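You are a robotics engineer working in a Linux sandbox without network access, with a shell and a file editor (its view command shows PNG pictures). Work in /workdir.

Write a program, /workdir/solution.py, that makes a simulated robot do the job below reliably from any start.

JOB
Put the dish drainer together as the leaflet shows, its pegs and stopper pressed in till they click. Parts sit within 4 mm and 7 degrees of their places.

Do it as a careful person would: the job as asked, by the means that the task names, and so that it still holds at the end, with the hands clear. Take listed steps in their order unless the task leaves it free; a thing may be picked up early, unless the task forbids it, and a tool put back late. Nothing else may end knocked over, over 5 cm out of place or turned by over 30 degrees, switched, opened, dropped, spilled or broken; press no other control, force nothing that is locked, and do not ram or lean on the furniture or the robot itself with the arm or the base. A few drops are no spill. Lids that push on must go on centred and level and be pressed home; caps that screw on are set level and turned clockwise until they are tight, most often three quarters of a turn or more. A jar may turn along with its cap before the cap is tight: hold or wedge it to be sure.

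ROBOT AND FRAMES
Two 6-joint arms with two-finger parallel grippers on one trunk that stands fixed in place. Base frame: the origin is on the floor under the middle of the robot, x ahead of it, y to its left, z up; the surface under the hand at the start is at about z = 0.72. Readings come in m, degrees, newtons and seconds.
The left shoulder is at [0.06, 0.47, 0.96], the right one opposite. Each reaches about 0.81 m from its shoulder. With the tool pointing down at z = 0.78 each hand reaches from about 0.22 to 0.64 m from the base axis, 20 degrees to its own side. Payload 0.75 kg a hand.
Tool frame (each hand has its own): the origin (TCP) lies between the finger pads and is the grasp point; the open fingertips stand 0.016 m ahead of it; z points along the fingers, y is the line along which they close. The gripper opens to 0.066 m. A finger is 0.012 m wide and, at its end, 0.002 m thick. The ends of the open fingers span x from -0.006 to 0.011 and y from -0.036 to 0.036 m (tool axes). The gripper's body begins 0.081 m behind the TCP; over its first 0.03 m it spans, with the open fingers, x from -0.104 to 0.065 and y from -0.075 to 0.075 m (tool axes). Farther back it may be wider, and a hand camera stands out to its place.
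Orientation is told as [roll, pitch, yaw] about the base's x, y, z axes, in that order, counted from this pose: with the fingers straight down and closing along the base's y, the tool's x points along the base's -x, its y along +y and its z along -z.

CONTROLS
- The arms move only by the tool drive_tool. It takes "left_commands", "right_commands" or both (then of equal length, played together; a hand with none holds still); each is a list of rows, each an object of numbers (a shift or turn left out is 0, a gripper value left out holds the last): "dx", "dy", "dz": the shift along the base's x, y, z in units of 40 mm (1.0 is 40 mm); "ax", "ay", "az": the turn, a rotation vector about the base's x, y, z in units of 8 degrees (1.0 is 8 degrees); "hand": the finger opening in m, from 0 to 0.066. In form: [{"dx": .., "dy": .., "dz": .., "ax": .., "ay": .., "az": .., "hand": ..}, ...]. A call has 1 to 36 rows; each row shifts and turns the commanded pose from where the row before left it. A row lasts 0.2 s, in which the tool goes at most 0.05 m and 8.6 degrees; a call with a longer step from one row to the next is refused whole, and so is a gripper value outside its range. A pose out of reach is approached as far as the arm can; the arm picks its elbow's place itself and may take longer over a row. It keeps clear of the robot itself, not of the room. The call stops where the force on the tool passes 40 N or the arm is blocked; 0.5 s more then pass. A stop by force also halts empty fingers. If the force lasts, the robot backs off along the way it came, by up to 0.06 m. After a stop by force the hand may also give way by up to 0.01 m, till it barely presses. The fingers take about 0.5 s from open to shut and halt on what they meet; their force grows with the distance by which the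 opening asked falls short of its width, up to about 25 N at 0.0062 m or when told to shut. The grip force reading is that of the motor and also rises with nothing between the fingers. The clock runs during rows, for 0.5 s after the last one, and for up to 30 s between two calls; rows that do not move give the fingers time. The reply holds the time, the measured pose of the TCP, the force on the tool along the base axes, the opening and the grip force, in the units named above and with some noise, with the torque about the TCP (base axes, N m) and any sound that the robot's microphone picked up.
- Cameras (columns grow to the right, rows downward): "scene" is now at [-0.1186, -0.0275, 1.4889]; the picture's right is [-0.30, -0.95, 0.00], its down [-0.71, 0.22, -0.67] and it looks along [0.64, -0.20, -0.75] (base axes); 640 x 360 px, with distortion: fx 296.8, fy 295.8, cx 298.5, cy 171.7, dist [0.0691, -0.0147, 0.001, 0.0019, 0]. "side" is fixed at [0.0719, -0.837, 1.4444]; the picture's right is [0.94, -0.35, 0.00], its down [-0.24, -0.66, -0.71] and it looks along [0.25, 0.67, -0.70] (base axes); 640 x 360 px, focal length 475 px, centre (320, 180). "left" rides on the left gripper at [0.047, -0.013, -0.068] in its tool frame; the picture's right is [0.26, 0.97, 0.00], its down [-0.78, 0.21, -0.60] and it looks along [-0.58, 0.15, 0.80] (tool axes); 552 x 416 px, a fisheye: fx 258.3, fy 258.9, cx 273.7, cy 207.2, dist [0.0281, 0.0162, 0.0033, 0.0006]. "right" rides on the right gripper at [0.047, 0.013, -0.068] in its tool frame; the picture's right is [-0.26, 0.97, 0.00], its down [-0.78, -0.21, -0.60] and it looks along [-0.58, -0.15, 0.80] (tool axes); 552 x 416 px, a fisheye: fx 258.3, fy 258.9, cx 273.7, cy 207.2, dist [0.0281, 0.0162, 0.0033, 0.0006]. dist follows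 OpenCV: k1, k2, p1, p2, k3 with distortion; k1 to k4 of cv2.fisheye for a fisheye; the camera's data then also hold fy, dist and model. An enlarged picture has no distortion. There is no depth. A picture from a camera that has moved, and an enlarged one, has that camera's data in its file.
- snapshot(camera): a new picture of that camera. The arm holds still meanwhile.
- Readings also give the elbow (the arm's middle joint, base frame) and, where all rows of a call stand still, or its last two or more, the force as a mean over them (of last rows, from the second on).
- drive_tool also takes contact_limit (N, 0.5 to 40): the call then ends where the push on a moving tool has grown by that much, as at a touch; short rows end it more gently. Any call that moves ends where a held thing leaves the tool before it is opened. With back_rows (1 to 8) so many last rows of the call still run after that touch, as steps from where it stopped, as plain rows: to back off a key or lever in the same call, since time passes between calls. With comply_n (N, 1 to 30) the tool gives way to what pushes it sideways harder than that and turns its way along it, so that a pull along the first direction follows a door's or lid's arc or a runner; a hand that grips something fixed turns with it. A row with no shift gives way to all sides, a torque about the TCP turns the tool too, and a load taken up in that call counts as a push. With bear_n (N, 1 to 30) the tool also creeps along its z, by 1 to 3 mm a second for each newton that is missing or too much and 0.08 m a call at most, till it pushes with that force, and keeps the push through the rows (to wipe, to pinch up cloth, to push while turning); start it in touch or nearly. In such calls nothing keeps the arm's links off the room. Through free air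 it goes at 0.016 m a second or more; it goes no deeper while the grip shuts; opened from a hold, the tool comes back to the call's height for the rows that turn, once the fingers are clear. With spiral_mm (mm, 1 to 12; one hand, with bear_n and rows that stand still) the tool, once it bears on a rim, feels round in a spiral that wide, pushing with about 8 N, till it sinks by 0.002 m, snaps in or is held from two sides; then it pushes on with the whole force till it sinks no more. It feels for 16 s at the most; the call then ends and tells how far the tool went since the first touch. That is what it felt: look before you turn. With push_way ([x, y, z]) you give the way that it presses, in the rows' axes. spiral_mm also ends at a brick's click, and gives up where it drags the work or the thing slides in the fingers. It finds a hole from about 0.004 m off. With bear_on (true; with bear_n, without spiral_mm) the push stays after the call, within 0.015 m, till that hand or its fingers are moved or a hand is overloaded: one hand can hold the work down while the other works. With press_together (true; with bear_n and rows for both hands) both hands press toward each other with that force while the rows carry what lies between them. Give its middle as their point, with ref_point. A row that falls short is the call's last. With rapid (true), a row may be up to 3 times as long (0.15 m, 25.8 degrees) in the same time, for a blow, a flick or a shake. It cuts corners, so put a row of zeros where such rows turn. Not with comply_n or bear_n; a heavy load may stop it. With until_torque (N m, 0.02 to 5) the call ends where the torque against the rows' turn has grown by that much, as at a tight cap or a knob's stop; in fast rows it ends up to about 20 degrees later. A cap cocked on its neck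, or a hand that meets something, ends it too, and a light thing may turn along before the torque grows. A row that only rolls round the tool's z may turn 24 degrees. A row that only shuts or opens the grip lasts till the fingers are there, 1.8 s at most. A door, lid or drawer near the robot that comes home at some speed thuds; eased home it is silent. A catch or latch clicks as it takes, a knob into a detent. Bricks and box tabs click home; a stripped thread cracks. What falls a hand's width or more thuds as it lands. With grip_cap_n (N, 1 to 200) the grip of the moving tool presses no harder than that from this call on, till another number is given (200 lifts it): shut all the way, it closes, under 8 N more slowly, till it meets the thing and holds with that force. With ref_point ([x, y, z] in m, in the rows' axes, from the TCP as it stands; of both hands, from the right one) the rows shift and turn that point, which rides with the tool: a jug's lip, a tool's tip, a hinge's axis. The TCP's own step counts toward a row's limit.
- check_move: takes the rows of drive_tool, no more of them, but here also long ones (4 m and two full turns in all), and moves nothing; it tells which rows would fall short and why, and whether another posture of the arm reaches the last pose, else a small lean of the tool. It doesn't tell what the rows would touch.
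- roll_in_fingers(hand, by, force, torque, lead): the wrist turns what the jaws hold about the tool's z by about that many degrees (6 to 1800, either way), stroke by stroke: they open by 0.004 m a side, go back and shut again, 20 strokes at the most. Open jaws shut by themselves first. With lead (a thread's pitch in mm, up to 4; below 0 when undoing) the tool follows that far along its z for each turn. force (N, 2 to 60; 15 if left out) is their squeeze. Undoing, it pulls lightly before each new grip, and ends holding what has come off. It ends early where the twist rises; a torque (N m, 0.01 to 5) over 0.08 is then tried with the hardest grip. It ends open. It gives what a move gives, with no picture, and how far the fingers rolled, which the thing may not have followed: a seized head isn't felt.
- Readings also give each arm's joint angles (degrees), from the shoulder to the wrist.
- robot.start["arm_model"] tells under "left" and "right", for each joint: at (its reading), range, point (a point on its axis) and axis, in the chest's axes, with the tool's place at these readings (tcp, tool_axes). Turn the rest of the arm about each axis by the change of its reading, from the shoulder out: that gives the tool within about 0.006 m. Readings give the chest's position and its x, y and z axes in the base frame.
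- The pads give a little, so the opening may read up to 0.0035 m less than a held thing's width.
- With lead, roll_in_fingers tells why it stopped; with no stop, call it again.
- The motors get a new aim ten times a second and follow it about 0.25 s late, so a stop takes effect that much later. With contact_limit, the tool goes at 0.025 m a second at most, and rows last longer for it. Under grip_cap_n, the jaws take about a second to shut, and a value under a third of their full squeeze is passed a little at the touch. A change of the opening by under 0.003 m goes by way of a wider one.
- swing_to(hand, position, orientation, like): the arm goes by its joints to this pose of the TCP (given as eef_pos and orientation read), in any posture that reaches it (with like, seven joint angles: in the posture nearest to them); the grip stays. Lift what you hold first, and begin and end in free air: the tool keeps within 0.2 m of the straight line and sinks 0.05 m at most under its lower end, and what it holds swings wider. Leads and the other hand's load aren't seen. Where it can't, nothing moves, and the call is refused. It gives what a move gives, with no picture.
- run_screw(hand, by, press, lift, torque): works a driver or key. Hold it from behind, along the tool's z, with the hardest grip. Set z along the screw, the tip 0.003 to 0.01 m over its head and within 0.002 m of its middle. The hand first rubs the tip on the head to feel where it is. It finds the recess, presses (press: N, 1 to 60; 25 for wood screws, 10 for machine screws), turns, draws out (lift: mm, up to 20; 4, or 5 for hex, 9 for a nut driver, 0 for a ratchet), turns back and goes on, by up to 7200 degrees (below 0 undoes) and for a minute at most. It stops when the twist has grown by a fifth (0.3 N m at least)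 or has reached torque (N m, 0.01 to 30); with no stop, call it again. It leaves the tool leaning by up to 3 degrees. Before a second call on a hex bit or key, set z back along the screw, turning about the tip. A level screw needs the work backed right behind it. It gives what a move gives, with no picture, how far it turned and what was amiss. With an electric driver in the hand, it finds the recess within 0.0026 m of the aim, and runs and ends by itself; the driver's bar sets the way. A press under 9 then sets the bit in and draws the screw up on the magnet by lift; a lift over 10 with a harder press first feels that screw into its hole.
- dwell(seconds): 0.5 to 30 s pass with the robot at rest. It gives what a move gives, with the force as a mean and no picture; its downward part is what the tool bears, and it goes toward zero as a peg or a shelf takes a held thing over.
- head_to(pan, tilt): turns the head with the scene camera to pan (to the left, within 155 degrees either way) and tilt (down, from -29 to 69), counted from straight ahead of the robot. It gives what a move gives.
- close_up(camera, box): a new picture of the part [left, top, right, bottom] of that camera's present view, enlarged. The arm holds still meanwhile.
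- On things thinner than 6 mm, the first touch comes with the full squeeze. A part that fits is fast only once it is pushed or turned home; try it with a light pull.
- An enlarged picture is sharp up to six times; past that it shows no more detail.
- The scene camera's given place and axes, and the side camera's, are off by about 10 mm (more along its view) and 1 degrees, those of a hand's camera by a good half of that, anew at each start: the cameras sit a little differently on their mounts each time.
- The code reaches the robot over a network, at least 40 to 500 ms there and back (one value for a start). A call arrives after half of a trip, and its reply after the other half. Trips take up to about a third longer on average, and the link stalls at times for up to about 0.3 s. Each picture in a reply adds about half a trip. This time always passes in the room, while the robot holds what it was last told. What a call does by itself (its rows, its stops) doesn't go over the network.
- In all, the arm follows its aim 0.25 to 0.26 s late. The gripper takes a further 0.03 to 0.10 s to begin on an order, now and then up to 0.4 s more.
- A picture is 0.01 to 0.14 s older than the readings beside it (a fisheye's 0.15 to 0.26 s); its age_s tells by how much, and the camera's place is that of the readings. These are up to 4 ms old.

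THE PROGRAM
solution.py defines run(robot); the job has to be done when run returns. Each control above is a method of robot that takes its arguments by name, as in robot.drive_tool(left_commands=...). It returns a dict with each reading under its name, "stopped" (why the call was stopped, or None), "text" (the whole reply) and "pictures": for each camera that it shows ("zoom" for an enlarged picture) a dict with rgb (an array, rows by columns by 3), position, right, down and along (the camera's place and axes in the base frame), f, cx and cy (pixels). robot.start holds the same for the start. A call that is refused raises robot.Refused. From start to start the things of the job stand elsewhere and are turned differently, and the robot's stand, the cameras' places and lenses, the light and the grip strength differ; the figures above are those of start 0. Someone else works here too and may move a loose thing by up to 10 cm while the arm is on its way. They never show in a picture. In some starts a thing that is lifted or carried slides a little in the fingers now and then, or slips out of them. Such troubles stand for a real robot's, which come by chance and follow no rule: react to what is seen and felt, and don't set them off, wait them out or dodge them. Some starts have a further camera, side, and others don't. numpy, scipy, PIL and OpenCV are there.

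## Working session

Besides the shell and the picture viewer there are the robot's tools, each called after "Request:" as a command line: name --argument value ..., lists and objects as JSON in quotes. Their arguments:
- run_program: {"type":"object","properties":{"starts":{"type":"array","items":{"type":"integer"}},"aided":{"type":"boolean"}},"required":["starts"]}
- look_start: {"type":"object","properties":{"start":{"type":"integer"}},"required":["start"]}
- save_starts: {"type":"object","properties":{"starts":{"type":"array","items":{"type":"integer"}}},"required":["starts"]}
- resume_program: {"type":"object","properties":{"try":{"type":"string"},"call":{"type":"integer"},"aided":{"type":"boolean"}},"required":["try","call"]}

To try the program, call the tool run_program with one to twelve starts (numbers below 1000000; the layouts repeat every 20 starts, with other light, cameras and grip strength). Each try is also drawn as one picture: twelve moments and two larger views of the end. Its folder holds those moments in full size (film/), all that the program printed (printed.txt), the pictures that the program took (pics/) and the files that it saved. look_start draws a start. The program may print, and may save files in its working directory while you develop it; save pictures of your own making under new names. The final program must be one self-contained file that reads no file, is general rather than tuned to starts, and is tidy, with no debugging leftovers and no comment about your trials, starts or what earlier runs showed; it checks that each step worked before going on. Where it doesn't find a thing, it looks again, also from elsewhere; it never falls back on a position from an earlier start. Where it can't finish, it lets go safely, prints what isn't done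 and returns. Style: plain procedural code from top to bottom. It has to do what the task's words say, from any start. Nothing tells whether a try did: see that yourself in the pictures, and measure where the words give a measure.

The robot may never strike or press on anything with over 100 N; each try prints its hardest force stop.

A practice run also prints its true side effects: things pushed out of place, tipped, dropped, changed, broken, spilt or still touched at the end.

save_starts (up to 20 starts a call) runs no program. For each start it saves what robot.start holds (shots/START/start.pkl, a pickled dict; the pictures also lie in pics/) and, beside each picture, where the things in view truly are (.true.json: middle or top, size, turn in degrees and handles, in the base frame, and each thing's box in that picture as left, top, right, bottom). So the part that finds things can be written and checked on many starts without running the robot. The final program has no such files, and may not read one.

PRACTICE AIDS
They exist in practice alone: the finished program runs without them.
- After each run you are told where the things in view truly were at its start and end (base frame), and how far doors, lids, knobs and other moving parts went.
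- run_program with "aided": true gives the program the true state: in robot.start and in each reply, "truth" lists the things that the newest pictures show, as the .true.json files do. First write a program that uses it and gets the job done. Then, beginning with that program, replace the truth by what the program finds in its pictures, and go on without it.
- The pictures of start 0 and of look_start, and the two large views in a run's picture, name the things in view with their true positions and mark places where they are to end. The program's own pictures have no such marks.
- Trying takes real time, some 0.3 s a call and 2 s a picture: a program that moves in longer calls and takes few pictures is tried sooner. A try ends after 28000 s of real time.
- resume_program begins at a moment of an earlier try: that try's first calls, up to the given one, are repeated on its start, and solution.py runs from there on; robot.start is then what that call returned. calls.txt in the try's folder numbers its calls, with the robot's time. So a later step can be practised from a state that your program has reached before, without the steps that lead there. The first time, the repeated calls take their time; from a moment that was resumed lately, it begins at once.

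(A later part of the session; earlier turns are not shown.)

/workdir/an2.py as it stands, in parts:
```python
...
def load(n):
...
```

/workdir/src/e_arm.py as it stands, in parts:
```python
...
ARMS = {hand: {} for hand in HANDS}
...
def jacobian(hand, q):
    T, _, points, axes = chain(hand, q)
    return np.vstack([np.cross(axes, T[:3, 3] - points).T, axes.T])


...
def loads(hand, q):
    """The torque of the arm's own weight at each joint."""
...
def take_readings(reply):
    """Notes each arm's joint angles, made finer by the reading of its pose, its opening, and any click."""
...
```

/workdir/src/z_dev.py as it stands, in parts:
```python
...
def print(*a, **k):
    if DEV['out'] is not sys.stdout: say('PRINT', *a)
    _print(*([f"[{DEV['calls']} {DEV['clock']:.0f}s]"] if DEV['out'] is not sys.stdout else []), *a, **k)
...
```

```bash
cd /workdir && cat src/i_choose.py; sed -n 1,120p src/f_belief.py
```

```text
# ---------------------------------------------------------------- what goes where, and by which hand

# The seats in the leaflet's order, each as a kind of part and a number.
SEATS = ([('stopper', 0), ('rail', 0), ('rail', 1)] + [('hoop', i) for i in range(6)]
         + [('peg', 1), ('peg', 2), ('peg', 0), ('cup', 0), ('divider', 0)])

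# How far each kind of part goes down from its first touch, and the points of it that have to find their way in.
DEPTHS = dict(stopper=7 * MM, rail=8.5 * MM, hoop=24 * MM, peg=20 * MM, cup=14 * MM, divider=92 * MM)
FEET = dict(stopper=[[0, 0, 0]], rail=[[0, .11, 0], [0, -.11, 0]], hoop=[[.05, 0, 0], [-.05, 0, 0]], peg=[[0, 0, 0]],
            cup=[[.05, 0, 0], [-.05, 0, 0]], divider=[[0, .024, 0], [0, -.024, 0]])
HOVER = 15 * MM
RELAY_COST = 5.0


def part_in(seat):
    return next((name for name, part in PARTS.items() if part['seat'] == seat), None)


def nearest_alike(kind, goal, T):
    """That pose of a part at its goal which is turned most nearly as T is."""
    if kind in ROUND:
        return pose(goal[:3, 3], turn_between(T[:3, 2], goal[:3, 2]) @ T[:3, :3])
    return max(alike(kind, goal), key=lambda U: U[:3, 0] @ T[:3, 0])


def bearers(seat):
    """The parts in which this seat is."""
    return [part_in(s) for s in dict(hoop=[('rail', 0), ('rail', 1)], divider=[('cup', 0)]).get(seat[0], [])]


def seat_pose(seat):
    """The pose of a part that is home in this seat."""
    kind, i = seat
    below = [nearest_alike(kind_of(name), place(name), np.eye(4)) for name in bearers(seat)]
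    if kind == 'hoop':
        near, far = (apply(T, [0, HOLES[i], DEPTHS[kind]]) for T in below)
        return pose((near + far) / 2 - EZ * DEPTHS[kind], turn_between(EX, (far - near) * [1, 1, 0]))
    if kind == 'divider':
        return below[0] @ pose(EZ * 3 * MM)
    spots = dict(stopper=[DRAIN], rail=CHANNELS, peg=SOCKETS, cup=[RECESS])[kind]
    return VALUES['tray'] @ pose([*spots[i], 6.3 * MM if kind == 'stopper' else FLOOR])


def neighbours(name):
    """The two nearest parts that stand close to this one."""
    cloud = apply(place(name), SHAPES[kind_of(name)]['cloud'])
    gaps = [(clearance(SHAPES[kind_of(n)], apply(inv(place(n)), cloud), .1).min(), n)
            for n, part in PARTS.items() if n not in (name, 'tray') and part['known']]
    return [n for gap, n in sorted(gaps)[:2] if gap < .08]


def lift_height(name):
    """How far a part must rise to be free of what it stands on or in."""
    body, cloud = SHAPES[kind_of(name)], obstacles(*HANDS, name)
    heights = np.array([25, 32, 45, 60, 80, 105]) * MM
    return next((h for h in heights if gap_between([(body, raised(place(name), h))], cloud) > 7 * MM), heights[1])


def source_station(hand, name, *left_out):
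    kind = kind_of(name)
    cloud = obstacles(*HANDS, name, *left_out)
    return station(hand, 'taking', GRIPS[kind], alike(kind, place(name)), lift_height(name), cloud)


def seat_station(hand, held, name, seat):
    """A hand that leans out of its arm's plane is soft, and presses badly."""
    poses, rise = alike(seat[0], seat_pose(seat)), DEPTHS[seat[0]] + HOVER
    stop = station(hand, 'holding', held, poses, rise, obstacles(*HANDS, name))
    stop['cost'] += 4 * np.sin(joints_for(hand, stop['tools'])[..., 3:5]).prod(-1) ** 2
    return stop


def meeting_poses(kind):
    """Poses of a part, turned every way, in the air between the arms."""
    middles = RNG.uniform([.3, -.06, .94], [.42, .06, 1], (600, 3))
    turns = Rotation.from_quat(RNG.normal(size=(600, 4))).as_matrix()
    return np.array([VALUES['robot'] @ pose(p, R) @ pose(-SHAPES[kind]['middle']) for p, R in zip(middles, turns)])


def spare_poses(kind, tilts, cloud):
    """Poses in which a part can rest at one of these tilts on a free piece of the board, or of the table beside it."""
    body, poses = SHAPES[kind], []
    rests = [resting_poses(kind, tilt, .3 * body['radius']) for tilt in tilts]
    for k, spot in enumerate(RNG.uniform([-.2, -.5, 0], [.05, .5, 0], (1000, 3))):
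        rest = rests[k % len(rests)]
        T = shifted(rest[RNG.integers(len(rest))], spot)
        points, near = apply(T, body['cloud']), cloud[np.linalg.norm(cloud - spot, axis=1) < body['radius'] + .06]
        beyond = clearance(BOARD, points * [1, 1, 0])
        if ((beyond.max() < 1e-6 or beyond.min() > .025) and not over_tray(points)
                and clearance(body, apply(inv(T), near)).min(initial=1) > .02):
            poses.extend(alike(kind, raised(T, MM + TABLE * (beyond.min() > .025))))
    return np.array(poses)


def spare_station(hand, held, name):
    """Free places for a part, best well away from where it is: lying if it needs a holder to stand, else upright."""
    kind, cloud = kind_of(name), obstacles(*HANDS, name)
    poses = thinned(spare_poses(kind, RESTS[kind], cloud), 100000 // len(held))
    stop = station(hand, 'holding', held, poses, 25 * MM, cloud)
    stop['cost'] += 10 * ((poses[:, 2, 2] > .95) == (kind in HOLDERS))
    stop['cost'] += 3 * (np.linalg.norm((poses - place(name))[:, :2, 3], axis=1) < .15)
    return stop


def best_relay(giver, firsts, name, seat, tilt):
    """The cheapest way from one of these (cost, grip) to a grip that suits the seat.

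    The part is put down at this tilt, or with none goes from hand to hand.
    Failing such a grip, any new one is a step on."""
    kind, cloud, in_air = seat[0], obstacles(*HANDS, name), tilt is None
    poses = meeting_poses(kind) if in_air else spare_poses(kind, [tilt], cloud)
    rise, margin = (0, 8 * MM) if in_air else (25 * MM, 0)
    giving = station(giver, 'holding', [grip for _, grip in firsts], poses, rise, cloud, 2 * margin)
    takers = [OTHER[giver]] if in_air else HANDS
    laid_down = kind in HOLDERS and not in_air
    goals = [(hand, 6 * laid_down, [seat_station(hand, GRIPS[kind], name, seat)]) for hand in takers]
    goals += [(hand, 30 if in_air else 38, []) for hand in takers]
    costs = giving['cost'] + [[cost] for cost, _ in firsts]
    order = np.argsort(costs + RNG.uniform(0, 3, costs.shape)).T[:1500 // len(firsts)]
    free = ((i, k) for row in order for i, k in enumerate(row) if costs[i, k] < 25 and crowding(giving, i, k) < 9)
    best = dict(cost=np.inf)
    for i, k in islice(free, 150):
        cost, first, tool = RELAY_COST + costs[i, k] + crowding(giving, i, k), firsts[i][1], giving['tools'][i, k]
        hands = [body for d in (0, BACK) for body in hand_bodies(giver, backed(tool, d), first['opening']).values()]
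        for hand, toll, goal in goals:
            if cost + toll >= best['cost']:
                continue
            taking = station(hand, 'taking', GRIPS[kind], alike(kind, poses[k]), rise,
                             np.vstack([cloud, cloud_of(hands)]) if in_air else cloud, margin)
            if in_air:
                apart = np.linalg.norm(taking['tools'][..., :3, 3] - tool[:3, 3], axis=-1)
                taking['cost'][(taking['tools'][..., :3, 2] @ tool[:3, 2] > .4) | (apart < 25 * MM)] = np.inf
            for onward, g in best_grips([taking, *goal], 1, min(30, best['cost'] - cost - toll)):
                best = dict(cost=cost + toll + onward, first=first, pose=poses[k], in_air=in_air,
                            grip=GRIPS[kind][g], spin=spin_of(taking, g))
    return best


def spin_of(stop, g):
    """The turn of a part, into a pose that looks the same, for which a grip is best at a station."""
    return inv(stop['poses'][0]) @ stop['poses'][best_pose(stop, g)[1]]


def choose_relay(giver, firsts, name, seat):
    """Slim parts go from hand to hand and the others are put down, unless that doesn't serve."""
    rests, best = RESTS[seat[0]], dict(cost=np.inf)
    for tilt in [None, *rests[1:]] if seat[0] in HOLDERS else [*rests[:2], None, *rests[2:]]:
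        if best['cost'] > 22:
            best = min(best, best_relay(giver, firsts, name, seat, tilt), key=lambda relay: relay['cost'])
    return best


def choose_hindrance(names):
    """The hand, part, grip and turn with which to take away a loose part that keeps the hands from one of these."""
    for name, hand, taker in product(names, HANDS, HANDS):
        for other in neighbours(name):
            if not PARTS[other]['seat'] and best_grips([source_station(hand, name, other)]):
                source = source_station(taker, other)
                for _, g in best_grips([source, spare_station(taker, source['grips'], other)]):
                    return taker, other, source['grips'][g], spin_of(source, g)
    for name in names:
        refute(name)
    raise Trouble('no hand can take the next part')


def choose_pickup(seat):
    """The hand, part, grip and turn with which to begin filling a seat; a part that lies on the tray goes first."""
    kind, best = seat[0], (np.inf,)
    on_tray = [name for name in loose_parts(kind) if over_tray(apply(place(name), inner_points(kind)))]
    names = on_tray or loose_parts(kind)
    sources = [(name, source_station(hand, name)) for name in names for hand in HANDS]
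    for name, source in sources:
        for cost, g in best_grips([source, seat_station(source['hand'], GRIPS[kind], name, seat)], 1, min(best[0], 30)):
            best = cost, name, source, g
    starts = [(best_grips([source], 40)[::2], name, source) for name, source in sources if best[0] > RELAY_COST + 3]
    for n, (found, name, source) in enumerate(sorted((row for row in starts if row[0]), key=lambda row: row[0][0])):
        if n == 0 or best[0] > (12 if n < 3 else 25):
            relay = choose_relay(source['hand'], [(c, GRIPS[kind][g]) for c, g in found], name, seat)
            if relay['cost'] < best[0]:
                best = relay['cost'], name, source, next(g for _, g in found if GRIPS[kind][g] is relay['first'])
    if len(best) == 1:
        return choose_hindrance(names)
    _, name, source, g = best
    return source['hand'], name, GRIPS[kind][g], spin_of(source, g)


# ---------------------------------------------------------------- what the program believes
# The poses of the robot, its cameras and the parts, and the errors of the arms' readings, are
# the unknowns of one Kalman filter that every picture corrects.

VALUES, SLOTS, PARTS, FIXTURES = {}, {}, {}, []
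DRIFT = np.array([.25, .25, .3, .5, .5, .5]) * DEG


def pose_spread(shift, turn, lever=(0, 0, 0)):
    """The root of a pose's covariance, where it turns about a point at lever from its origin."""
    root = spread(np.broadcast_to(shift, 3) * MM, np.broadcast_to(turn, 3) * DEG)
    root[:3] += np.cross(lever, root[3:].T).T
    return root


def doubt(name, root):
    STATE['cov'][SLOTS[name], SLOTS[name]] += root @ root.T


def believe(name, value, root):
    """Sets an unknown afresh."""
    if name not in SLOTS:
        cov = STATE.get('cov', np.zeros((0, 0)))
        SLOTS[name] = slice(len(cov), len(cov) + len(root))
        STATE['cov'] = np.pad(cov, (0, len(root)))
    VALUES[name] = value
    STATE['cov'][SLOTS[name]] = STATE['cov'][:, SLOTS[name]] = 0
    doubt(name, root)


def corrected(x):
    values = dict(VALUES)
    for name, slot in SLOTS.items():
        if x[slot].any():
            values[name] = nudged(values[name], x[slot]) if values[name].ndim == 2 else values[name] + x[slot]
    return values


def doubt_hand(hand):
    """Sets the beliefs about an arm and its camera to what is known of them at the start."""
    errors = np.array([1.2, 1, 1.2, 3, 2.5, 2.5, 0, .08, .15, 1.5, 1.5, 0]) * DEG
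    believe(hand + ' camera', ARMS[hand]['mount'], pose_spread(5.5, .6))
    believe(hand + ' tool', np.eye(4), pose_spread(3, 1.2))
    believe(hand + ' joints', np.zeros(12), spread(errors))
    believe(hand + ' drift', np.zeros(6), spread(DRIFT))


def start_beliefs(start):
    """Sets up the unknowns from the first readings and pictures."""
    take_readings(start)
    believe('robot', np.eye(4), pose_spread(0, 0))
    believe('tray', np.eye(4), pose_spread(0, 0))
    believe('scene camera', np.eye(4), pose_spread(12, 1.2))
    for hand in HANDS:
        mount = inv(chain(hand, ARMS[hand]['q'])[0]) @ camera_pose(start['pictures'][hand])
        ARMS[hand].update(mount=mount, offsets=np.zeros((6, 8)), looked=ARMS[hand]['q'], holds=None, grip=None,
                          unsure=False, failed=[], calibrated=False)
        doubt_hand(hand)


def joint_errors(hand, q, values):
    joints = values[hand + ' joints']
    return joints[:6] + joints[6:] * loads(hand, q) + values[hand + ' drift']


def arm_poses(hand, q=None, values=VALUES):
    """Where the tool and the forearm truly are when the joints read q."""
    q = ARMS[hand]['q'] if q is None else q
    tool, forearm = chain(hand, q + joint_errors(hand, q, values))[:2]
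    return values['robot'] @ tool @ values[hand + ' tool'], values['robot'] @ forearm


def tool_pose(hand, q=None):
    return arm_poses(hand, q)[0]


def joints_for(hand, T):
    """The readings at which the tool truly is at T; of many poses at once, less exactly."""
    true = solve_joints(hand, inv(VALUES['robot']) @ T @ inv(VALUES[hand + ' tool']))
    if true.ndim > 1:
        return true - joint_errors(hand, ARMS[hand]['q'], VALUES)
    return true - joint_errors(hand, true - joint_errors(hand, true, VALUES), VALUES)


def holder_of(name):
    return next((hand for hand in HANDS if ARMS[hand]['holds'] == name), None)


def place(name, values=VALUES):
    """A part's pose in the world. Its unknown is its pose in the hand that holds it, or on the tray once seated."""
    hand = holder_of(name)
    if hand:
        return arm_poses(hand, values=values)[0] @ values[name]
    return values['tray'] @ values[name] if PARTS[name]['seat'] else values[name]


def ground_gap(points, far=.03):
    """How far the nearest of these points is from the table, the board and the tray's floor."""
    on_tray = apply(inv(VALUES['tray']), points)
    return min(clearance(GROUND, points, far).min(), clearance(TRAY_FLOOR, on_tray, far).min())


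def hand_bodies(hand, tool, opening):
    bodies = {f'{hand} finger {side}': (FINGERS[side], tool @ pose(EY * side * opening / 2)) for side in (1, -1)}
    return {**bodies, hand + ' palm': (PALMS[hand], tool)}


def world(values=VALUES):
    """The pose of each camera, and the shape and pose of each body."""
    cameras = dict(scene=values['robot'] @ STATE['head'] @ values['scene camera'])
    bodies = dict(board=(BOARD, np.eye(4)), platform=(PLATFORM, values['robot']))
    bodies.update({f'fixture {i}': fixture for i, fixture in enumerate(FIXTURES)})
    bodies.update({name: (SHAPES[part['kind']], place(name, values)) for name, part in PARTS.items() if part['known']})
    for hand in HANDS:
        tool, forearm = arm_poses(hand, values=values)
        cameras[hand] = tool @ values[hand + ' camera']
        bodies.update(hand_bodies(hand, tool, ARMS[hand]['opening']))
        bodies[hand + ' forearm'] = FOREARM, forearm
```

```bash
cd /workdir && cat > pj.py <<'EOF'
import sys,pickle,zlib,numpy as np
np.set_printoptions(precision=2,suppress=True,linewidth=200)
L=pickle.loads(zlib.decompress(open(f'runs/{sys.argv[1]}/log.pkl','rb').read()))
a,b=float(sys.argv[2]),float(sys.argv[3]);t=0
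for n,k,r in L:
    if isinstance(r,dict) and 'clock' in r: t=r['clock']; last=r
    if a<=t<=b and n=='follow':
        q0,path,q,_=r
        print(f'{t:.0f}',k[0],len(path),'from',np.degrees(q0),'goal',np.degrees(path[-1]),'miss',np.degrees(q-path[-1]),'F',last[k+'_contact_force'],[x for x in last if 'reach' in x])
EOF
python pj.py 032_start704 963 1062; python - <<'EOF'
import pickle,glob
d=pickle.load(open(sorted(glob.glob('/workdir/shots/*/start.pkl'))[0],'rb'))
for j in d['arm_model']['right']['joints'] if isinstance(d['arm_model']['right'],dict) and 'joints' in d['arm_model']['right'] else [d['arm_model']['right']]: print(j)
EOF
```

```text
972 l 33 from [-25.22  36.01  73.78  -4.31  43.77   8.59] goal [  -6.69   53.61   62.12  -78.22   54.29 -132.12] miss [ 0.07 -0.09 -0.01 -0.08 -0.06  0.12] F [4.4, 0.1, -0.9] []
984 r 36 from [   1.66   47.31   70.66   71.53   65.07 -114.  ] goal [ 43.71  61.    41.87 -33.02  25.51  35.27] miss [ 0.04 -0.09  0.13 -0.26 -0.21  0.24] F [2.0, 1.2, -1.3] []
990 r 9 from [ 43.74  60.92  41.92 -33.15  25.46  35.35] goal [ 43.93  62.39  41.18 -34.51  24.85  37.05] miss [-0.01 -0.6  -0.11 -0.59 -0.07  0.56] F [2.7, 3.8, 0.4] []
998 r 13 from [ 43.91  61.81  41.04 -35.23  24.74  37.77] goal [ 43.92  62.31  43.07 -38.08  23.44  40.78] miss [ 0.01 -0.37 -0.19  0.19 -0.05 -0.37] F [4.0, 4.9, 1.1] []
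1002 r 13 from [ 43.93  61.93  42.88 -37.89  23.39  40.41] goal [ 43.82  62.3   43.08 -37.61  23.26  40.21] miss [ 0.06 -0.88 -0.39  0.11  0.13 -0.09] F [-2.0, -2.9, 1.4] []
1005 r 9 from [ 43.88  61.42  42.69 -37.49  23.39  40.12] goal [ 43.87  62.35  41.21 -34.69  24.72  37.1 ] miss [-0.01 -0.55 -0.08 -0.   -0.01  0.  ] F [-2.7, -3.5, 0.2] []
1012 r 13 from [ 43.86  61.86  41.01 -34.22  24.96  36.62] goal [ 43.83  61.88  43.89 -37.64  23.16  40.42] miss [ 0.04 -0.34 -0.02  0.04 -0.1   0.08] F [3.4, 5.2, -0.9] []
1016 r 13 from [ 43.87  61.54  43.87 -37.6   23.07  40.51] goal [ 43.85  62.16  43.34 -37.09  23.35  39.84] miss [-0.02 -0.94 -0.21  0.2   0.16 -0.33] F [-5.7, -7.6, 0.9] []
1020 r 9 from [ 43.83  61.22  43.13 -36.9   23.51  39.5 ] goal [ 43.88  62.42  41.03 -33.85  24.99  36.37] miss [-0.03 -0.96  0.25  0.45 -0.31 -0.37] F [-0.3, -0.5, 1.2] []
1027 r 13 from [ 43.86  61.52  41.25 -33.5   24.65  36.11] goal [ 43.81  61.75  44.05 -36.58  23.25  39.15] miss [-0.02 -0.18 -0.48  0.09  0.14 -0.24] F [7.2, 7.6, -1.2] []
1032 r 13 from [ 43.79  61.57  43.58 -36.49  23.39  38.92] goal [ 43.79  61.82  43.91 -36.44  23.3   39.  ] miss [ 0.07 -0.64 -0.15 -0.27 -0.12  0.31] F [3.6, 4.3, 0.6] []
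1035 r 9 from [ 43.86  61.18  43.76 -36.7   23.18  39.31] goal [ 43.79  62.44  40.89 -32.53  25.19  34.81] miss [-0.03 -0.98 -0.06  0.33 -0.06 -0.22] F [-2.5, -2.0, 0.0] []
1041 r 13 from [ 43.76  61.54  40.71 -32.23  25.11  34.55] goal [ 43.73  61.74  43.99 -36.14  23.26  38.52] miss [ 0.06 -0.37 -0.51  0.84  0.34 -0.91] F [7.5, 8.5, -0.5] []
1046 r 13 from [ 43.79  61.37  43.48 -35.3   23.59  37.61] goal [ 43.73  61.97  43.53 -35.55  23.38  37.86] miss [ 0.03 -0.97 -0.12  0.37  0.03 -0.45] F [4.3, 5.6, 1.6] []
1049 r 9 from [ 43.76  61.    43.41 -35.19  23.41  37.42] goal [ 43.7   62.37  40.96 -31.85  25.04  33.86] miss [-0.1  -0.9  -0.19  0.34 -0.06 -0.36] F [5.1, 5.7, 0.7] []
1055 r 13 from [ 43.63  61.56  40.61 -31.46  25.06  33.41] goal [ 43.63  61.82  43.87 -35.49  23.03  37.64] miss [ 0.03 -0.5  -0.25  0.1   0.08 -0.13] F [4.8, 5.7, 0.6] []
1060 r 13 from [ 43.66  61.32  43.62 -35.4   23.11  37.51] goal [ 43.62  61.85  43.82 -35.37  23.03  37.49] miss [ 0.   -0.76 -0.56  1.08  0.33 -1.38] F [5.5, 5.5, 1.2] []
{'at': [34.97, 9.11, 0.0, 81.29, -0.05, 90.29, 34.87], 'range': [[-175.0, 175.0], [-104.0, 70.0], [0.0, 0.0], [2.0, 178.0], [-175.0, 175.0], [-105.0, 126.0], [-175.0, 175.0]], 'point': [[0.06, -0.47, -0.048], [0.06, -0.47, 0.0], [0.06, -0.47, 0.0], [0.1471, -0.4091, 0.2868], [0.311, -0.2944, 0.2854], [0.393, -0.2371, 0.2846], [0.392, -0.2379, 0.1799]], 'axis': [[0.0, 0.0, 1.0], [-0.5732, 0.8194, 0.0], [0.0, 0.0, 0.0], [-0.5732, 0.8194, 0.0], [0.8194, 0.5731, -0.0071], [-0.5732, 0.8194, -0.0008], [-0.0095, -0.0077, -0.9999]], 'slides': [False, False, False, False, False, False, False], 'tcp': [0.3911, -0.2387, 0.0849], 'tool_axes': [[-1.0, -0.001, 0.0088], [-0.0011, 1.0, -0.0077], [-0.0087, -0.0077, -0.9999]]}
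```

```bash
cd /workdir && cat src/h_plan.py
```

```text
# ---------------------------------------------------------------- ways to hold the parts

def grips(point, across, approach, depth, width, gap, cost, skew=(0, 0, 0), bear=0):
    """The two grips, with the hand either way round, whose pads meet point at depth along the tool's z.

    Where room is short the hand comes askew by some degrees; the pads then turn the part square.
    To take a thin part that lies flat, the fingertips bear on the ground by some mm."""
    rows, point = [], np.array(point) * MM
    for y in (unit(across), -unit(across)):
        square = np.c_[np.cross(y, approach), y, approach]
        taking, holding = (pose(point - R @ [1 * MM, 0, depth * MM], R)
                           for R in (rot(np.multiply(skew, DEG)) @ square, square))
        rows.append(dict(taking=taking, holding=holding, point=point, across=y, width=width * MM, bear=bear * MM,
                         opening=min((width + 2 * gap) * MM, WIDE), cost=cost + np.square(skew).sum() / 50))
    return rows


def leaning(axis, tilt):
    return rot(np.multiply(axis, tilt * DEG)) @ -EZ


def round_grips(places, tilts, roll=0, bear=0):
    return [grip for height, width, depth, cost in places for tilt in tilts
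            for grip in grips((0, 0, height), EY, leaning(EY, tilt), depth, width, 7,
                              cost + (min(tilt, 90) / 45) ** 2, EX * roll, bear)]


def finger_room(kind, grip):
    """How far the open fingers keep from a part on their way to a grip."""
    tools = [backed(grip['taking'], d * MM) for d in (0, 12, 30)]
    bodies = [body for tool in tools for body in hand_bodies('left', tool, grip['opening']).values()]
    return min(clearance(body, apply(inv(T), SHAPES[kind]['cloud'])).min() for body, T in bodies)


def all_grips(kind):
    """The ways in which a hand can hold this kind of part, each with a cost."""
    rows = []
    if kind == 'stopper':
        for roll in (0, 8, -8):
            rows += round_grips([(19, 14.8, 9, 0), (24, 15, 12, 1)], range(0, 43, 6), roll)
            rows += round_grips([(21, 15, 11, .5), (22, 15, 13, 1)], range(48, 97, 8), roll)
        for roll in (16, -16):
            rows += round_grips([(23, 15, 12.5, 1)], range(0, 97, 8), roll)
        rows += round_grips([(8, 30.5, 12, 0)], range(80, 181, 10))
    if kind == 'peg':
        rows = round_grips([(112, 13.9, 4, 0)], (0, 15, 30, 40, 50, 60, 75, 90))
        rows += round_grips([(z, 11.6, 4, .6) for z in (92, 72)], (40, 50, 60, 75, 90))
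        rows += round_grips([(z, 11.6, 13, .8) for z in (50, 25)], (60, 90, 120))
        rows += round_grips([(z, 11.6, 11, 1.5) for z in (90, 72, 50)], (45, 60, 75, 90, 105), bear=3)
    if kind == 'rail':
        for y in range(0, 91, 15):
            for tilt in range(-60, 61, 10):
                cost = (y / 45) ** 2 + (tilt / 40) ** 2
                for roll in (0, 10, -10, 18, -18):
                    rows += grips((0, y, 12.5 + abs(tilt) / 14), EX, leaning(EX, tilt), 16, 24, 8, cost, EY * roll)
                rows += grips((abs(tilt) / 14, y, 12), EZ, rot(EZ * tilt * DEG) @ -EX, 16, 24, 8, cost + 1)
    if kind == 'hoop':
        for roll in range(0, 61, 10):
            for pitch in range(-60, 61, 10):
                approach = rot(EX * roll * DEG) @ leaning(EY, pitch)
                for x in (-12, 0, 12):
                    rows += grips((x, 0, 95), np.cross(approach, EX), approach, 7, 5, 8,
                                  (roll / 35) ** 2 + (pitch / 35) ** 2 + (x / 20) ** 2)
        for x, z, across in (50, 20, EX), (-50, 20, EX), (50, 55, EX), (-50, 55, EX), (0, 95, EZ):
            for tilt in (0, 15, -15):
                rows += grips((x, 0, z), across, rot(across * tilt * DEG) @ EY, 13.8 + abs(tilt) / 15, 5, 6,
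                              6 + abs(tilt) / 5, bear=3)
    if kind == 'cup':
        for tilt in range(-60, 61, 10):
            cost = (tilt / 40) ** 2
            for x in (0, 15, 30):
                rows += grips((x, 0, 76), EY, leaning(EY, tilt), 16, 56, 5, cost + (x / 30) ** 2)
            for along, (yaw, roll) in product((-1, 0, 1), ((0, 0), (15, 0), (-15, 0), (0, 15), (0, 28))):
                z, gap = 80 + abs(tilt) / 10, 7 + abs(yaw + roll) / 4
                rows += grips((25 * along, 26.5, z), EY, leaning(EY, tilt), 16, 3, gap, cost + 1.5, (-roll, 0, yaw))
                rows += grips((48.5, 13 * along, z + 1), EX, leaning(EX, tilt), 16, 3, gap, cost + 2.5, (0, roll, yaw))
        rows = [g for g in rows if finger_room(kind, g) > 2.5 * MM]
    if kind == 'divider':
        for tilt in range(-70, 71, 10):
            for y in (0, 12):
                rows += grips((0, y, 98 + abs(tilt) / 20), EX, leaning(EX, tilt), 16, 2.7, 8,
                              (tilt / 40) ** 2 + (y / 25) ** 2)
            rows += grips((0, 0, 88), EY, leaning(EY, tilt), 14, 49, 7, (tilt / 40) ** 2 + 2.5)
        for z in (20, 40, 60):
            rows += grips((0, 0, z), EY, EX, 14.8, 49, 7, 6, bear=3)
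    return [g for g in rows if clearance(PALMS['left'], apply(inv(g['holding']), SHAPES[kind]['cloud'])).min() > 4 * MM]


GRIPS = {kind: all_grips(kind) for kind in SHAPES if kind != 'tray'}
BACK = 45 * MM


def alike(kind, T):
    """The poses in which a part looks the same as at T."""
    n = 24 if kind in ROUND else 2
    return np.array([T @ turned(EZ * 2 * np.pi * k / n) for k in range(n)])


# ---------------------------------------------------------------- keeping clear of things

def cloud_of(bodies):
    return np.vstack([apply(T, body['cloud']) for body, T in bodies])


def obstacles(*left_out):
    """Points on all bodies but the large flat ones and those whose names begin with the given words."""
    beginnings = tuple(f'{word} ' for word in ('board', *left_out))
    return cloud_of(body for name, body in world()[1].items() if not f'{name} '.startswith(beginnings))


def gap_between(bodies, cloud, far=.03):
    """The least distance from these bodies to a cloud of points, the table and the board."""
    gap = far
    for body, T in bodies:
        near = cloud[((cloud - apply(T, body['middle'])) ** 2).sum(1) < (body['radius'] + far) ** 2]
        if len(near):
            gap = min(gap, clearance(body, apply(inv(T), near), far).min())
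    points = np.vstack([apply(T, body['points'][::len(body['points']) // 40 + 1]) for body, T in bodies])
    return min(gap, ground_gap(points, far))


def hand_gap(hand, tool, opening, cloud):
    """How much room a hand has at a pose; its body needs more than its fingers."""
    *fingers, palm = hand_bodies(hand, tool, opening).values()
    gap = gap_between([palm], cloud) - 4 * MM
    return gap if gap < 0 else min(gap, gap_between(fingers, cloud))


def platform_gap(hand, tool):
    """The robot won't let a hand, where its readings put it, come right up to its platform."""
    read = chain(hand, joints_for(hand, tool))[0]
    return clearance(PALMS[hand], apply(inv(read), PLATFORM['cloud'])).min() - 12 * MM if read[0, 3] < .4 else np.inf


def strain(hand, tools):
    """A cost that grows near the joints' limits and near poses that have failed, and is endless beyond the limits."""
    q = joints_for(hand, tools)
    room = np.minimum(q - LOWEST, HIGHEST - q) / (np.array([20, 15, 22, 50, 20, 25]) * DEG)
    cost = (2 * np.clip(1 - room, 0, 1) ** 2 + 3 * np.clip(1 - 4 * room, 0, 1) ** 2).sum(-1) + .03 * q[..., 5] ** 2
    for failed in ARMS[hand]['failed']:
        cost += 2 * np.exp(-(((q - failed) / (np.array([3, 3, 5, 20, 15, 20]) * DEG)) ** 2).sum(-1))
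    return np.where(room.min(-1) < 0, np.inf, cost)


def station(hand, stage, held, poses, rise, cloud, margin=0.0):
    """A place where the hand is 'taking' or 'holding' a part: the cost of each grip in each of its poses there."""
    tools = np.asarray(poses)[None] @ np.array([g[stage] for g in held])[:, None]
    cost = strain(hand, tools) + .3 * (strain(hand, raised(tools, rise)) + strain(hand, backed(tools, BACK)))
    lowest = (tools[..., 2, :3] @ PALMS[hand]['points'].T).min(-1) + tools[..., 2, 3]
    cost += np.where(lowest < TABLE + 5 * MM, np.inf, np.clip(1 - lowest / .025, 0, 2) ** 2)
    return dict(hand=hand, grips=held, poses=poses, tools=tools, cost=cost, rise=rise, cloud=cloud, margin=margin,
                checked={})


def crowding(stop, g, k):
    """A cost that grows as the hand has less room at a station, and on its way in and out."""
    grip = stop['grips'][g]
    if (g, k) not in stop['checked']:
        tool, wide = backed(stop['tools'][g, k], grip['bear']), grip['opening']
        gap = min(platform_gap(stop['hand'], T) for T in (tool, backed(tool, BACK)))
        for T, opening in ((tool, wide), (tool, grip['width']), (backed(tool, BACK / 2), wide),
                           (backed(tool, BACK), wide), (raised(tool, stop['rise']), wide)):
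            if gap > .5 * MM:
                gap = min(gap, hand_gap(stop['hand'], T, opening, stop['cloud']) - stop['margin'])
        stop['checked'][g, k] = max(0, 6 * MM / gap - 1) * .7 if gap > .5 * MM else np.inf
    return stop['checked'][g, k]


def best_pose(stop, g):
    """The cost and the index of the best pose for one grip at a station."""
    best = np.inf, 0
    for k in np.argsort(stop['cost'][g]):
        if stop['cost'][g, k] >= best[0]:
            break
        best = min(best, (stop['cost'][g, k] + crowding(stop, g, k), k))
    return best


def best_grips(stations, most=1, limit=30.0):
    """The cheapest grips that work at all these stations, as (cost, index)."""
    own = np.array([g['cost'] for g in stations[0]['grips']])
    bound = own + sum(s['cost'].min(1) for s in stations)
    found = []
    for g in np.argsort(bound):
        if bound[g] >= (found[most - 1][0] if len(found) >= most else limit):
            break
        cost = own[g]
        for s in stations:
            cost += best_pose(s, g)[0] if cost < limit else 0
        if cost < limit:
            found = sorted(found + [(cost, g)])
    return found[:most]


def moving_bodies(hand, q, opening):
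    tool, forearm = arm_poses(hand, q)
    bodies = [*hand_bodies(hand, tool, opening).values(), (FOREARM, forearm)]
    name = ARMS[hand]['holds']
    return bodies + ([(SHAPES[PARTS[name]['kind']], tool @ VALUES[name])] if name else [])


def find_path(hand, goal, opening):
    """Joint angles by way of which the arm gets to goal without touching anything."""
    start, cloud = ARMS[hand]['q'], obstacles(hand, ARMS[hand]['holds'])
    ends = [(tool_pose(hand, q)[:3, 3], gap_between(moving_bodies(hand, q, opening), cloud)) for q in (start, goal)]

    def is_free(a, b, room=1.0):
        n = int(abs((b - a) * [3, 3, 2, 1, 1.3, .7]).max() / (4 * DEG)) + 2
        for t in RNG.permutation(n) + 1:
            bodies = moving_bodies(hand, a + (b - a) * t / n, opening)
            leeway = [gap - 1.5 * MM + .12 * room ** 2 * np.linalg.norm(bodies[2][1][:3, 3] - p) for p, gap in ends]
            need = min(22 * MM * room, *leeway)
            if gap_between(bodies, cloud) < need:
                return False
        return True

    def lifted(q, height):
        """Straight up, or else by the shoulder and the elbow."""
        straight = joints_for(hand, raised(tool_pose(hand, q), height))
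        fits = ((straight > LOWEST) & (straight < HIGHEST)).all() and abs(straight - q).max() < 1
        return straight if fits else q + height * np.array([0, -2.6, 1.2, 0, .6, 0])

    routes = [[]] + [[lifted((start + goal) / 2, h)] for h in (.04, .08)]
    routes += [[lifted(start, a), lifted(goal, b)] for a, b in
               sorted(((a, b) for a in (0, .04, .08, .13, .19) for b in (0, .04, .08, .13, .19)), key=sum)[1:]]
    for vias in routes:
        points = [start, *(np.clip(q, LOWEST, HIGHEST) for q in vias), goal]
        if all(is_free(a, b) for a, b in zip(points, points[1:])):
            return points

    # Else ways grow at random from both ends, mostly upward, till two of them can be joined.
    ways = [[start]], [[goal]]
    for k in range(1200):
        own, room = ways[k % 2], max(.55, 1 - k / 600)
        way = own[int(len(own) * RNG.uniform() ** 2)]
        q = np.clip(way[-1] + RNG.normal([0, -10, 6, 0, 0, 0], 15) * RNG.uniform(.2, 1.5) * DEG, LOWEST, HIGHEST)
        if is_free(way[-1], q, room):
            own.append(way + [q])
            other = min(ways[1 - k % 2], key=lambda w: abs(w[-1] - q).max() + RNG.uniform(0, .5))
            if is_free(q, other[-1], room):
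                return (own[-1] + other[::-1])[::-1 if k % 2 else 1]
    raise Trouble(f'no free way for the {hand} arm')


def eased(hand, path):
    """The path at half the pace where the tool is low among the parts, since one may have been moved into its way."""
    low = np.flatnonzero([tool_pose(hand, q)[2, 3] < .15 for q in path[1:]])
    return np.insert(path, low + 1, (path[low] + path[low + 1]) / 2, 0)


def travel(hand, goal, opening=None):
    """Takes the tool to a pose, round whatever is in the way, and sets its command afresh there."""
    arm = ARMS[hand]
    points = find_path(hand, joints_for(hand, goal), min(opening or WIDE, arm['opening']))
    pace = .8 if arm['holds'] else 1.2
    legs = [joint_line(hand, a, b, pace) for a, b in zip(points, points[1:]) if abs(a - b).max() > 1e-4]
    path = np.vstack(legs or points)
    follow(hand, path if arm['holds'] else eased(hand, path), opening)
    with suppress(STATE['robot'].Refused):
        swing(hand, points[-1])


def straight_line(hand, start, goal, step):
    d = difference(goal, start)
    n = int(max(np.linalg.norm(d[:3]), np.linalg.norm(d[3:]) * .12) / step) + 1
    path = np.array([joints_for(hand, nudged(start, d * (k + 1) / n)) for k in range(n)])
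    jump = abs(np.diff(np.vstack([joints_for(hand, start), path]), axis=0)).max()
    if (path[:, 2] < KINK + 3 * DEG).any() or jump > .4:
        raise Trouble(f'the {hand} arm cannot reach there')
    return path


def glide(hand, goal, step=8 * MM):
    """Takes the tool to a pose in a straight line."""
    follow(hand, straight_line(hand, tool_pose(hand), goal, step))


def rest_pose(hand):
    return VALUES['robot'] @ pose([.33, .6 * SIDE[hand], 1.05], DOWN)


def park(hand):
    if np.linalg.norm(difference(tool_pose(hand), rest_pose(hand))[:3]) > .04:
        travel(hand, rest_pose(hand), None if ARMS[hand]['holds'] else WIDE)


def busy_space(hand, tools):
    """Points on an arm at the poses that it is about to take."""
    return cloud_of(body for T in tools for body in moving_bodies(hand, joints_for(hand, T), WIDE))


def is_near(bodies, cloud):
    return min(clearance(body, apply(inv(T), cloud), .08).min() for body, T in bodies) < .07


def make_way(hand, tools):
    """Parks the other arm if it is near these poses of this one."""
    other = OTHER[hand]
    if is_near(moving_bodies(other, ARMS[other]['q'], WIDE), busy_space(hand, tools)):
        park(other)


def watch(hand, points, tool):
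    """Puts this hand's camera where it sees the points from the side, while the other hand works at tool."""
    other, middle = OTHER[hand], points.mean(0)
    busy = busy_space(other, [tool, raised(tool, .05), tool_pose(other)])
    cloud = obstacles(*HANDS, ARMS[other]['holds'])
    screens = [b for name, b in world()[1].items() if name.split()[0] not in HANDS and name != ARMS[other]['holds']]
    screens += moving_bodies(other, joints_for(other, tool), ARMS[other]['opening'])[:4]
    head = world()[0]['scene'][:3, 3]
    tools = [tool_pose(hand)]
    for heading in np.arange(0, 360, 15) * DEG:
        for slope in np.array([30, 42, 55]) * DEG:
            for roll in np.arange(4) * 90 * DEG:
                R = about(2, heading) @ about(1, np.pi / 2 + slope) @ about(2, roll)
                tools += [pose(middle - R[:, 2] * d, R) @ inv(VALUES[hand + ' camera']) for d in (.27, .34, .42)]
    tools = np.array(tools)
    cameras = tools @ VALUES[hand + ' camera']
    sight = middle - cameras[:, :3, 3]
    cost = (strain(hand, tools) + 4 * (unit(sight) @ unit(middle - head)) ** 2 + 4 * np.linalg.norm(sight, axis=1)
            + 30 * (1 - (unit(sight) * cameras[:, :3, 2]).sum(1)) ** 1.5 + 1.0 * (np.arange(len(tools)) > 0))
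    best = np.inf, None
    for k in np.argsort(cost):
        if cost[k] >= best[0]:
            break
        bodies = moving_bodies(hand, joints_for(hand, tools[k]), WIDE)
        if gap_between(bodies, cloud) < .028 or is_near(bodies, busy):
            continue
        hidden = sum(blocked(b, apply(inv(T), cameras[k, :3, 3]), apply(inv(T), points), .98, MM)
                     for b, T in screens + bodies[:2])
        best = min(best, (cost[k] + 5 * (hidden > 0).mean(), k))
    if best[1] is None:
        park(hand)
    elif best[1]:
        travel(hand, tools[best[1]], WIDE)
    return best[1] is not None
```

```bash
cd /workdir && cat > pj.py <<'EOF'
import sys,pickle,zlib,numpy as np
exec(open('src/a_geom.py').read()); exec(open('src/e_arm.py').read())
np.set_printoptions(precision=2,suppress=True,linewidth=200)
L=pickle.loads(zlib.decompress(open(f'runs/{sys.argv[1]}/log.pkl','rb').read()))
a,b=float(sys.argv[2]),float(sys.argv[3]);t=0
for n,k,r in L:
    if isinstance(r,dict) and 'clock' in r: t0=t;t=r['clock']; last=r; kw=k; ln=n
    if a<=t<=b and n=='swing_to':
        h=k['hand'];take_readings(r);q=ARMS[h]['q']
        print(f'{t:.0f} swing',h,np.degrees(q),'tau',jacobian(h,q).T@np.r_[r[h+'_contact_force'],r[h+'_torque']])
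    if a<=t<=b and n=='follow':
        q0,path,q,_=r
        tau=jacobian(k,q).T@np.r_[last[k+'_contact_force'],last[k+'_torque']]
        print(f'{t:.0f}',k[0],len(kw[k+'_commands']),f'{t-t0:.1f}s','from',np.degrees(q0)[1:3],'top',np.degrees(path[3])[1:3],'goal',np.degrees(path[-1])[1:3],'miss',np.degrees(q-path[-1])[1:3],'tau',tau)
EOF
python pj.py 032_start704 963 1100; python - <<'EOF'
import pickle,zlib
L=pickle.loads(zlib.decompress(open('/workdir/runs/032_start704/log.pkl','rb').read()))
for n,k,r in L:
    if n=='drive_tool' and 1044<r['clock']<1047:
        for row in k['right_commands']: print({a:round(b*(40 if a[0]=='d' else 8),2) for a,b in row.items()})
        print(r)
EOF
```

```text
972 l 1 1.0s from [36.01 73.78] top [36.7  71.42] goal [53.61 62.12] miss [-0.09 -0.01] tau [ 1.12  0.24 -0.58 -0.1  -0.86  0.01]
974 swing left [  -6.62   53.52   62.11  -78.3    54.23 -132.  ] tau [ 0.76  0.34 -0.39 -0.01 -0.68  0.05]
984 r 4 1.7s from [47.31 70.66] top [43.58 69.42] goal [61.   41.87] miss [-0.09  0.13] tau [-0.16  0.61  0.02  0.02 -0.26  0.01]
984 swing right [ 43.74  60.89  42.01 -33.29  25.3   35.51] tau [ 0.52  0.9   0.4   0.02 -0.1  -0.05]
990 r 13 5.6s from [60.92 41.92] top [62.74 39.25] goal [62.39 41.18] miss [-0.6  -0.11] tau [ 0.73 -0.55 -0.84  0.05 -0.48  0.07]
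998 r 17 7.5s from [61.81 41.04] top [62.66 39.18] goal [62.31 43.07] miss [-0.37 -0.19] tau [ 0.76 -1.28 -1.51 -0.04 -0.76  0.03]
1002 r 17 4.2s from [61.93 42.88] top [62.65 39.19] goal [62.3  43.08] miss [-0.88 -0.39] tau [-0.72 -0.75 -0.03 -0.02  0.3   0.05]
1005 r 13 3.4s from [61.42 42.69] top [62.7  39.29] goal [62.35 41.21] miss [-0.55 -0.08] tau [-0.59  0.1   0.55 -0.02  0.38 -0.02]
1012 r 17 6.8s from [61.86 41.01] top [62.23 40.09] goal [61.88 43.89] miss [-0.34 -0.02] tau [ 1.29  0.12 -0.69  0.07 -0.69  0.02]
1016 r 17 4.2s from [61.54 43.87] top [62.51 39.47] goal [62.16 43.34] miss [-0.94 -0.21] tau [-1.47  0.    1.13 -0.05  0.92 -0.02]
1020 r 13 3.4s from [61.22 43.13] top [62.77 39.08] goal [62.42 41.03] miss [-0.96  0.25] tau [-0.15 -0.81 -0.4  -0.02 -0.04  0.03]
1027 r 17 7.7s from [61.52 41.25] top [62.1  40.26] goal [61.75 44.05] miss [-0.18 -0.48] tau [ 0.72  0.08 -1.22  0.04 -0.87  0.07]
1032 r 17 4.2s from [61.57 43.58] top [62.17 40.1 ] goal [61.82 43.91] miss [-0.64 -0.15] tau [ 0.58 -0.76 -1.1  -0.02 -0.54  0.02]
1035 r 13 3.4s from [61.18 43.76] top [62.79 38.93] goal [62.44 40.89] miss [-0.98 -0.06] tau [0.14 0.21 0.5  0.09 0.26 0.01]
1041 r 17 6.5s from [61.54 40.71] top [62.09 40.18] goal [61.74 43.99] miss [-0.37 -0.51] tau [ 1.07 -0.49 -1.67 -0.02 -1.09  0.03]
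1046 r 17 4.2s from [61.37 43.48] top [62.32 39.67] goal [61.97 43.53] miss [-0.97 -0.12] tau [ 0.99 -1.64 -1.82 -0.02 -0.9   0.05]
1049 r 13 3.4s from [61.   43.41] top [62.72 39.  ] goal [62.37 40.96] miss [-0.9  -0.19] tau [ 0.77 -1.04 -1.53 -0.01 -0.94  0.02]
1055 r 17 6.4s from [61.56 40.61] top [62.17 40.05] goal [61.82 43.87] miss [-0.5  -0.25] tau [ 0.81 -0.96 -1.46 -0.01 -0.78  0.04]
1060 r 17 4.2s from [61.32 43.62] top [62.2 40. ] goal [61.85 43.82] miss [-0.76 -0.56] tau [ 0.37 -1.45 -1.82 -0.08 -0.87  0.05]
1063 r 13 3.4s from [61.09 43.26] top [60.17 42.91] goal [59.14 42.25] miss [0.09 0.23] tau [-0.92  0.99  0.68 -0.01  0.38  0.  ]
1071 l 33 7.7s from [53.27 62.04] top [46.35 66.62] goal [-10.7  104.37] miss [ 0.09 -0.08] tau [-0.04 -0.02 -1.   -0.07 -0.46 -0.01]
1072 swing left [ 25.19 -10.61 104.3   -0.22  88.79  25.38] tau [-0.07 -0.19 -0.97 -0.06 -0.32  0.01]
1080 l 33 7.8s from [-10.61 104.3 ] top [-3.69 99.76] goal [53.39 62.3 ] miss [-0.16  0.12] tau [-0.91  0.49  0.86  0.22  0.66  0.01]
1081 swing left [  -7.19   53.2    62.4   -78.39   53.9  -132.1 ] tau [-0.4   0.86  1.08  0.41  0.32  0.03]
{'dx': 2.4, 'dy': 1.4, 'dz': 31.5, 'ax': 1.29, 'ay': -1.27, 'az': 0.01}
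{'dx': -0.4, 'dy': 0.0, 'dz': 4.6, 'ax': 0.01, 'ay': 0.05, 'az': 0.07}
{'dx': 3.6, 'dy': -2.4, 'dz': -36.2, 'ax': -2.16, 'ay': 2.47, 'az': -0.09}
{'dx': -0.3, 'dy': 2.2, 'dz': 15.7, 'ax': 0.86, 'ay': -0.92, 'az': 0.17}
{'dx': -2.2, 'dy': 1.4, 'dz': 0.8, 'ax': 0.05, 'ay': -0.21, 'az': 0.18}
{'dx': -0.9, 'dy': 0.4, 'dz': -1.6, 'ax': 0.01, 'ay': -0.04, 'az': 0.03}
{'dx': -0.8, 'dy': 0.3, 'dz': -1.6, 'ax': 0.0, 'ay': -0.04, 'az': 0.04}
{'dx': -0.9, 'dy': 0.4, 'dz': -1.7, 'ax': 0.01, 'ay': -0.04, 'az': 0.04}
{'dx': -0.6, 'dy': -0.1, 'dz': -1.7, 'ax': 0.0, 'ay': -0.03, 'az': 0.0}
{'dx': -0.2, 'dy': -0.4, 'dz': -1.9, 'ax': -0.0, 'ay': -0.03, 'az': -0.04}
{'dx': -0.2, 'dy': -0.4, 'dz': -1.8, 'ax': -0.01, 'ay': -0.02, 'az': -0.04}
{'dx': -0.3, 'dy': -0.5, 'dz': -1.9, 'ax': -0.0, 'ay': -0.03, 'az': -0.04}
{'dx': -0.2, 'dy': -0.4, 'dz': -1.9, 'ax': -0.01, 'ay': -0.03, 'az': -0.03}
{'dx': 0.0, 'dy': 0.0, 'dz': 0.0, 'ax': 0.0, 'ay': 0.0, 'az': -0.0}
{'dx': 0.0, 'dy': 0.0, 'dz': 0.0, 'ax': 0.0, 'ay': 0.0, 'az': -0.0}
{'dx': 0.0, 'dy': 0.0, 'dz': 0.0, 'ax': 0.0, 'ay': 0.0, 'az': -0.0}
{'dx': 1.3, 'dy': -1.1, 'dz': -2.3, 'ax': -0.04, 'ay': 0.16, 'az': -0.16}
{'stopped': None, 'clock': 1045.6, 'left_eef_pos': [0.6759, 0.238, 0.8841], 'left_orientation': [62.7, 29.7, -171.1], 'left_contact_force': [0.5, -0.2, -0.1], 'left_torque': [0.02, -0.03, -0.02], 'left_gripper_width': 0.0661, 'left_finger_force': 0.1, 'left_joint angles': [6.7, 53.3, 0.0, 62.0, 78.4, 54.3, 132.0], 'left_elbow': [0.3331, 0.4373, 1.0908], 'right_eef_pos': [0.6284, 0.011, 0.8702], 'right_orientation': [-6.4, -56.9, 35.6], 'right_contact_force': [4.3, 5.6, 1.6], 'right_torque': [-0.1, 0.15, -0.12], 'right_gripper_width': 0.0133, 'right_finger_force': 25.2, 'right_joint angles': [43.8, 61.0, 0.0, 43.4, -35.2, 23.4, 37.4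], 'right_elbow': [0.2694, -0.2712, 1.0534], "right joints allow a turn about the tool's z of": [130.0, -210.0], 'chest position': [-0.0002, -0.0001, 0.9601], 'chest axes': [[1.0, 0.0, 0.0], [0.0, 1.0, 0.0], [0.0, 0.0, 1.0]], 'head pan, tilt': [-3.0, 52.0]}Traceback (most recent call last):
  File "/workdir/pj.py", line 14, in <module>
    print(f'{t:.0f}',k[0],len(kw[k+'_commands']),f'{t-t0:.1f}s','from',np.degrees(q0)[1:3],'top',np.degrees(path[3])[1:3],'goal',np.degrees(path[-1])[1:3],'miss',np.degrees(q-path[-1])[1:3],'tau',tau)
                                                                                                            ~~~~^^^
IndexError: index 3 is out of bounds for axis 0 with size 3
```

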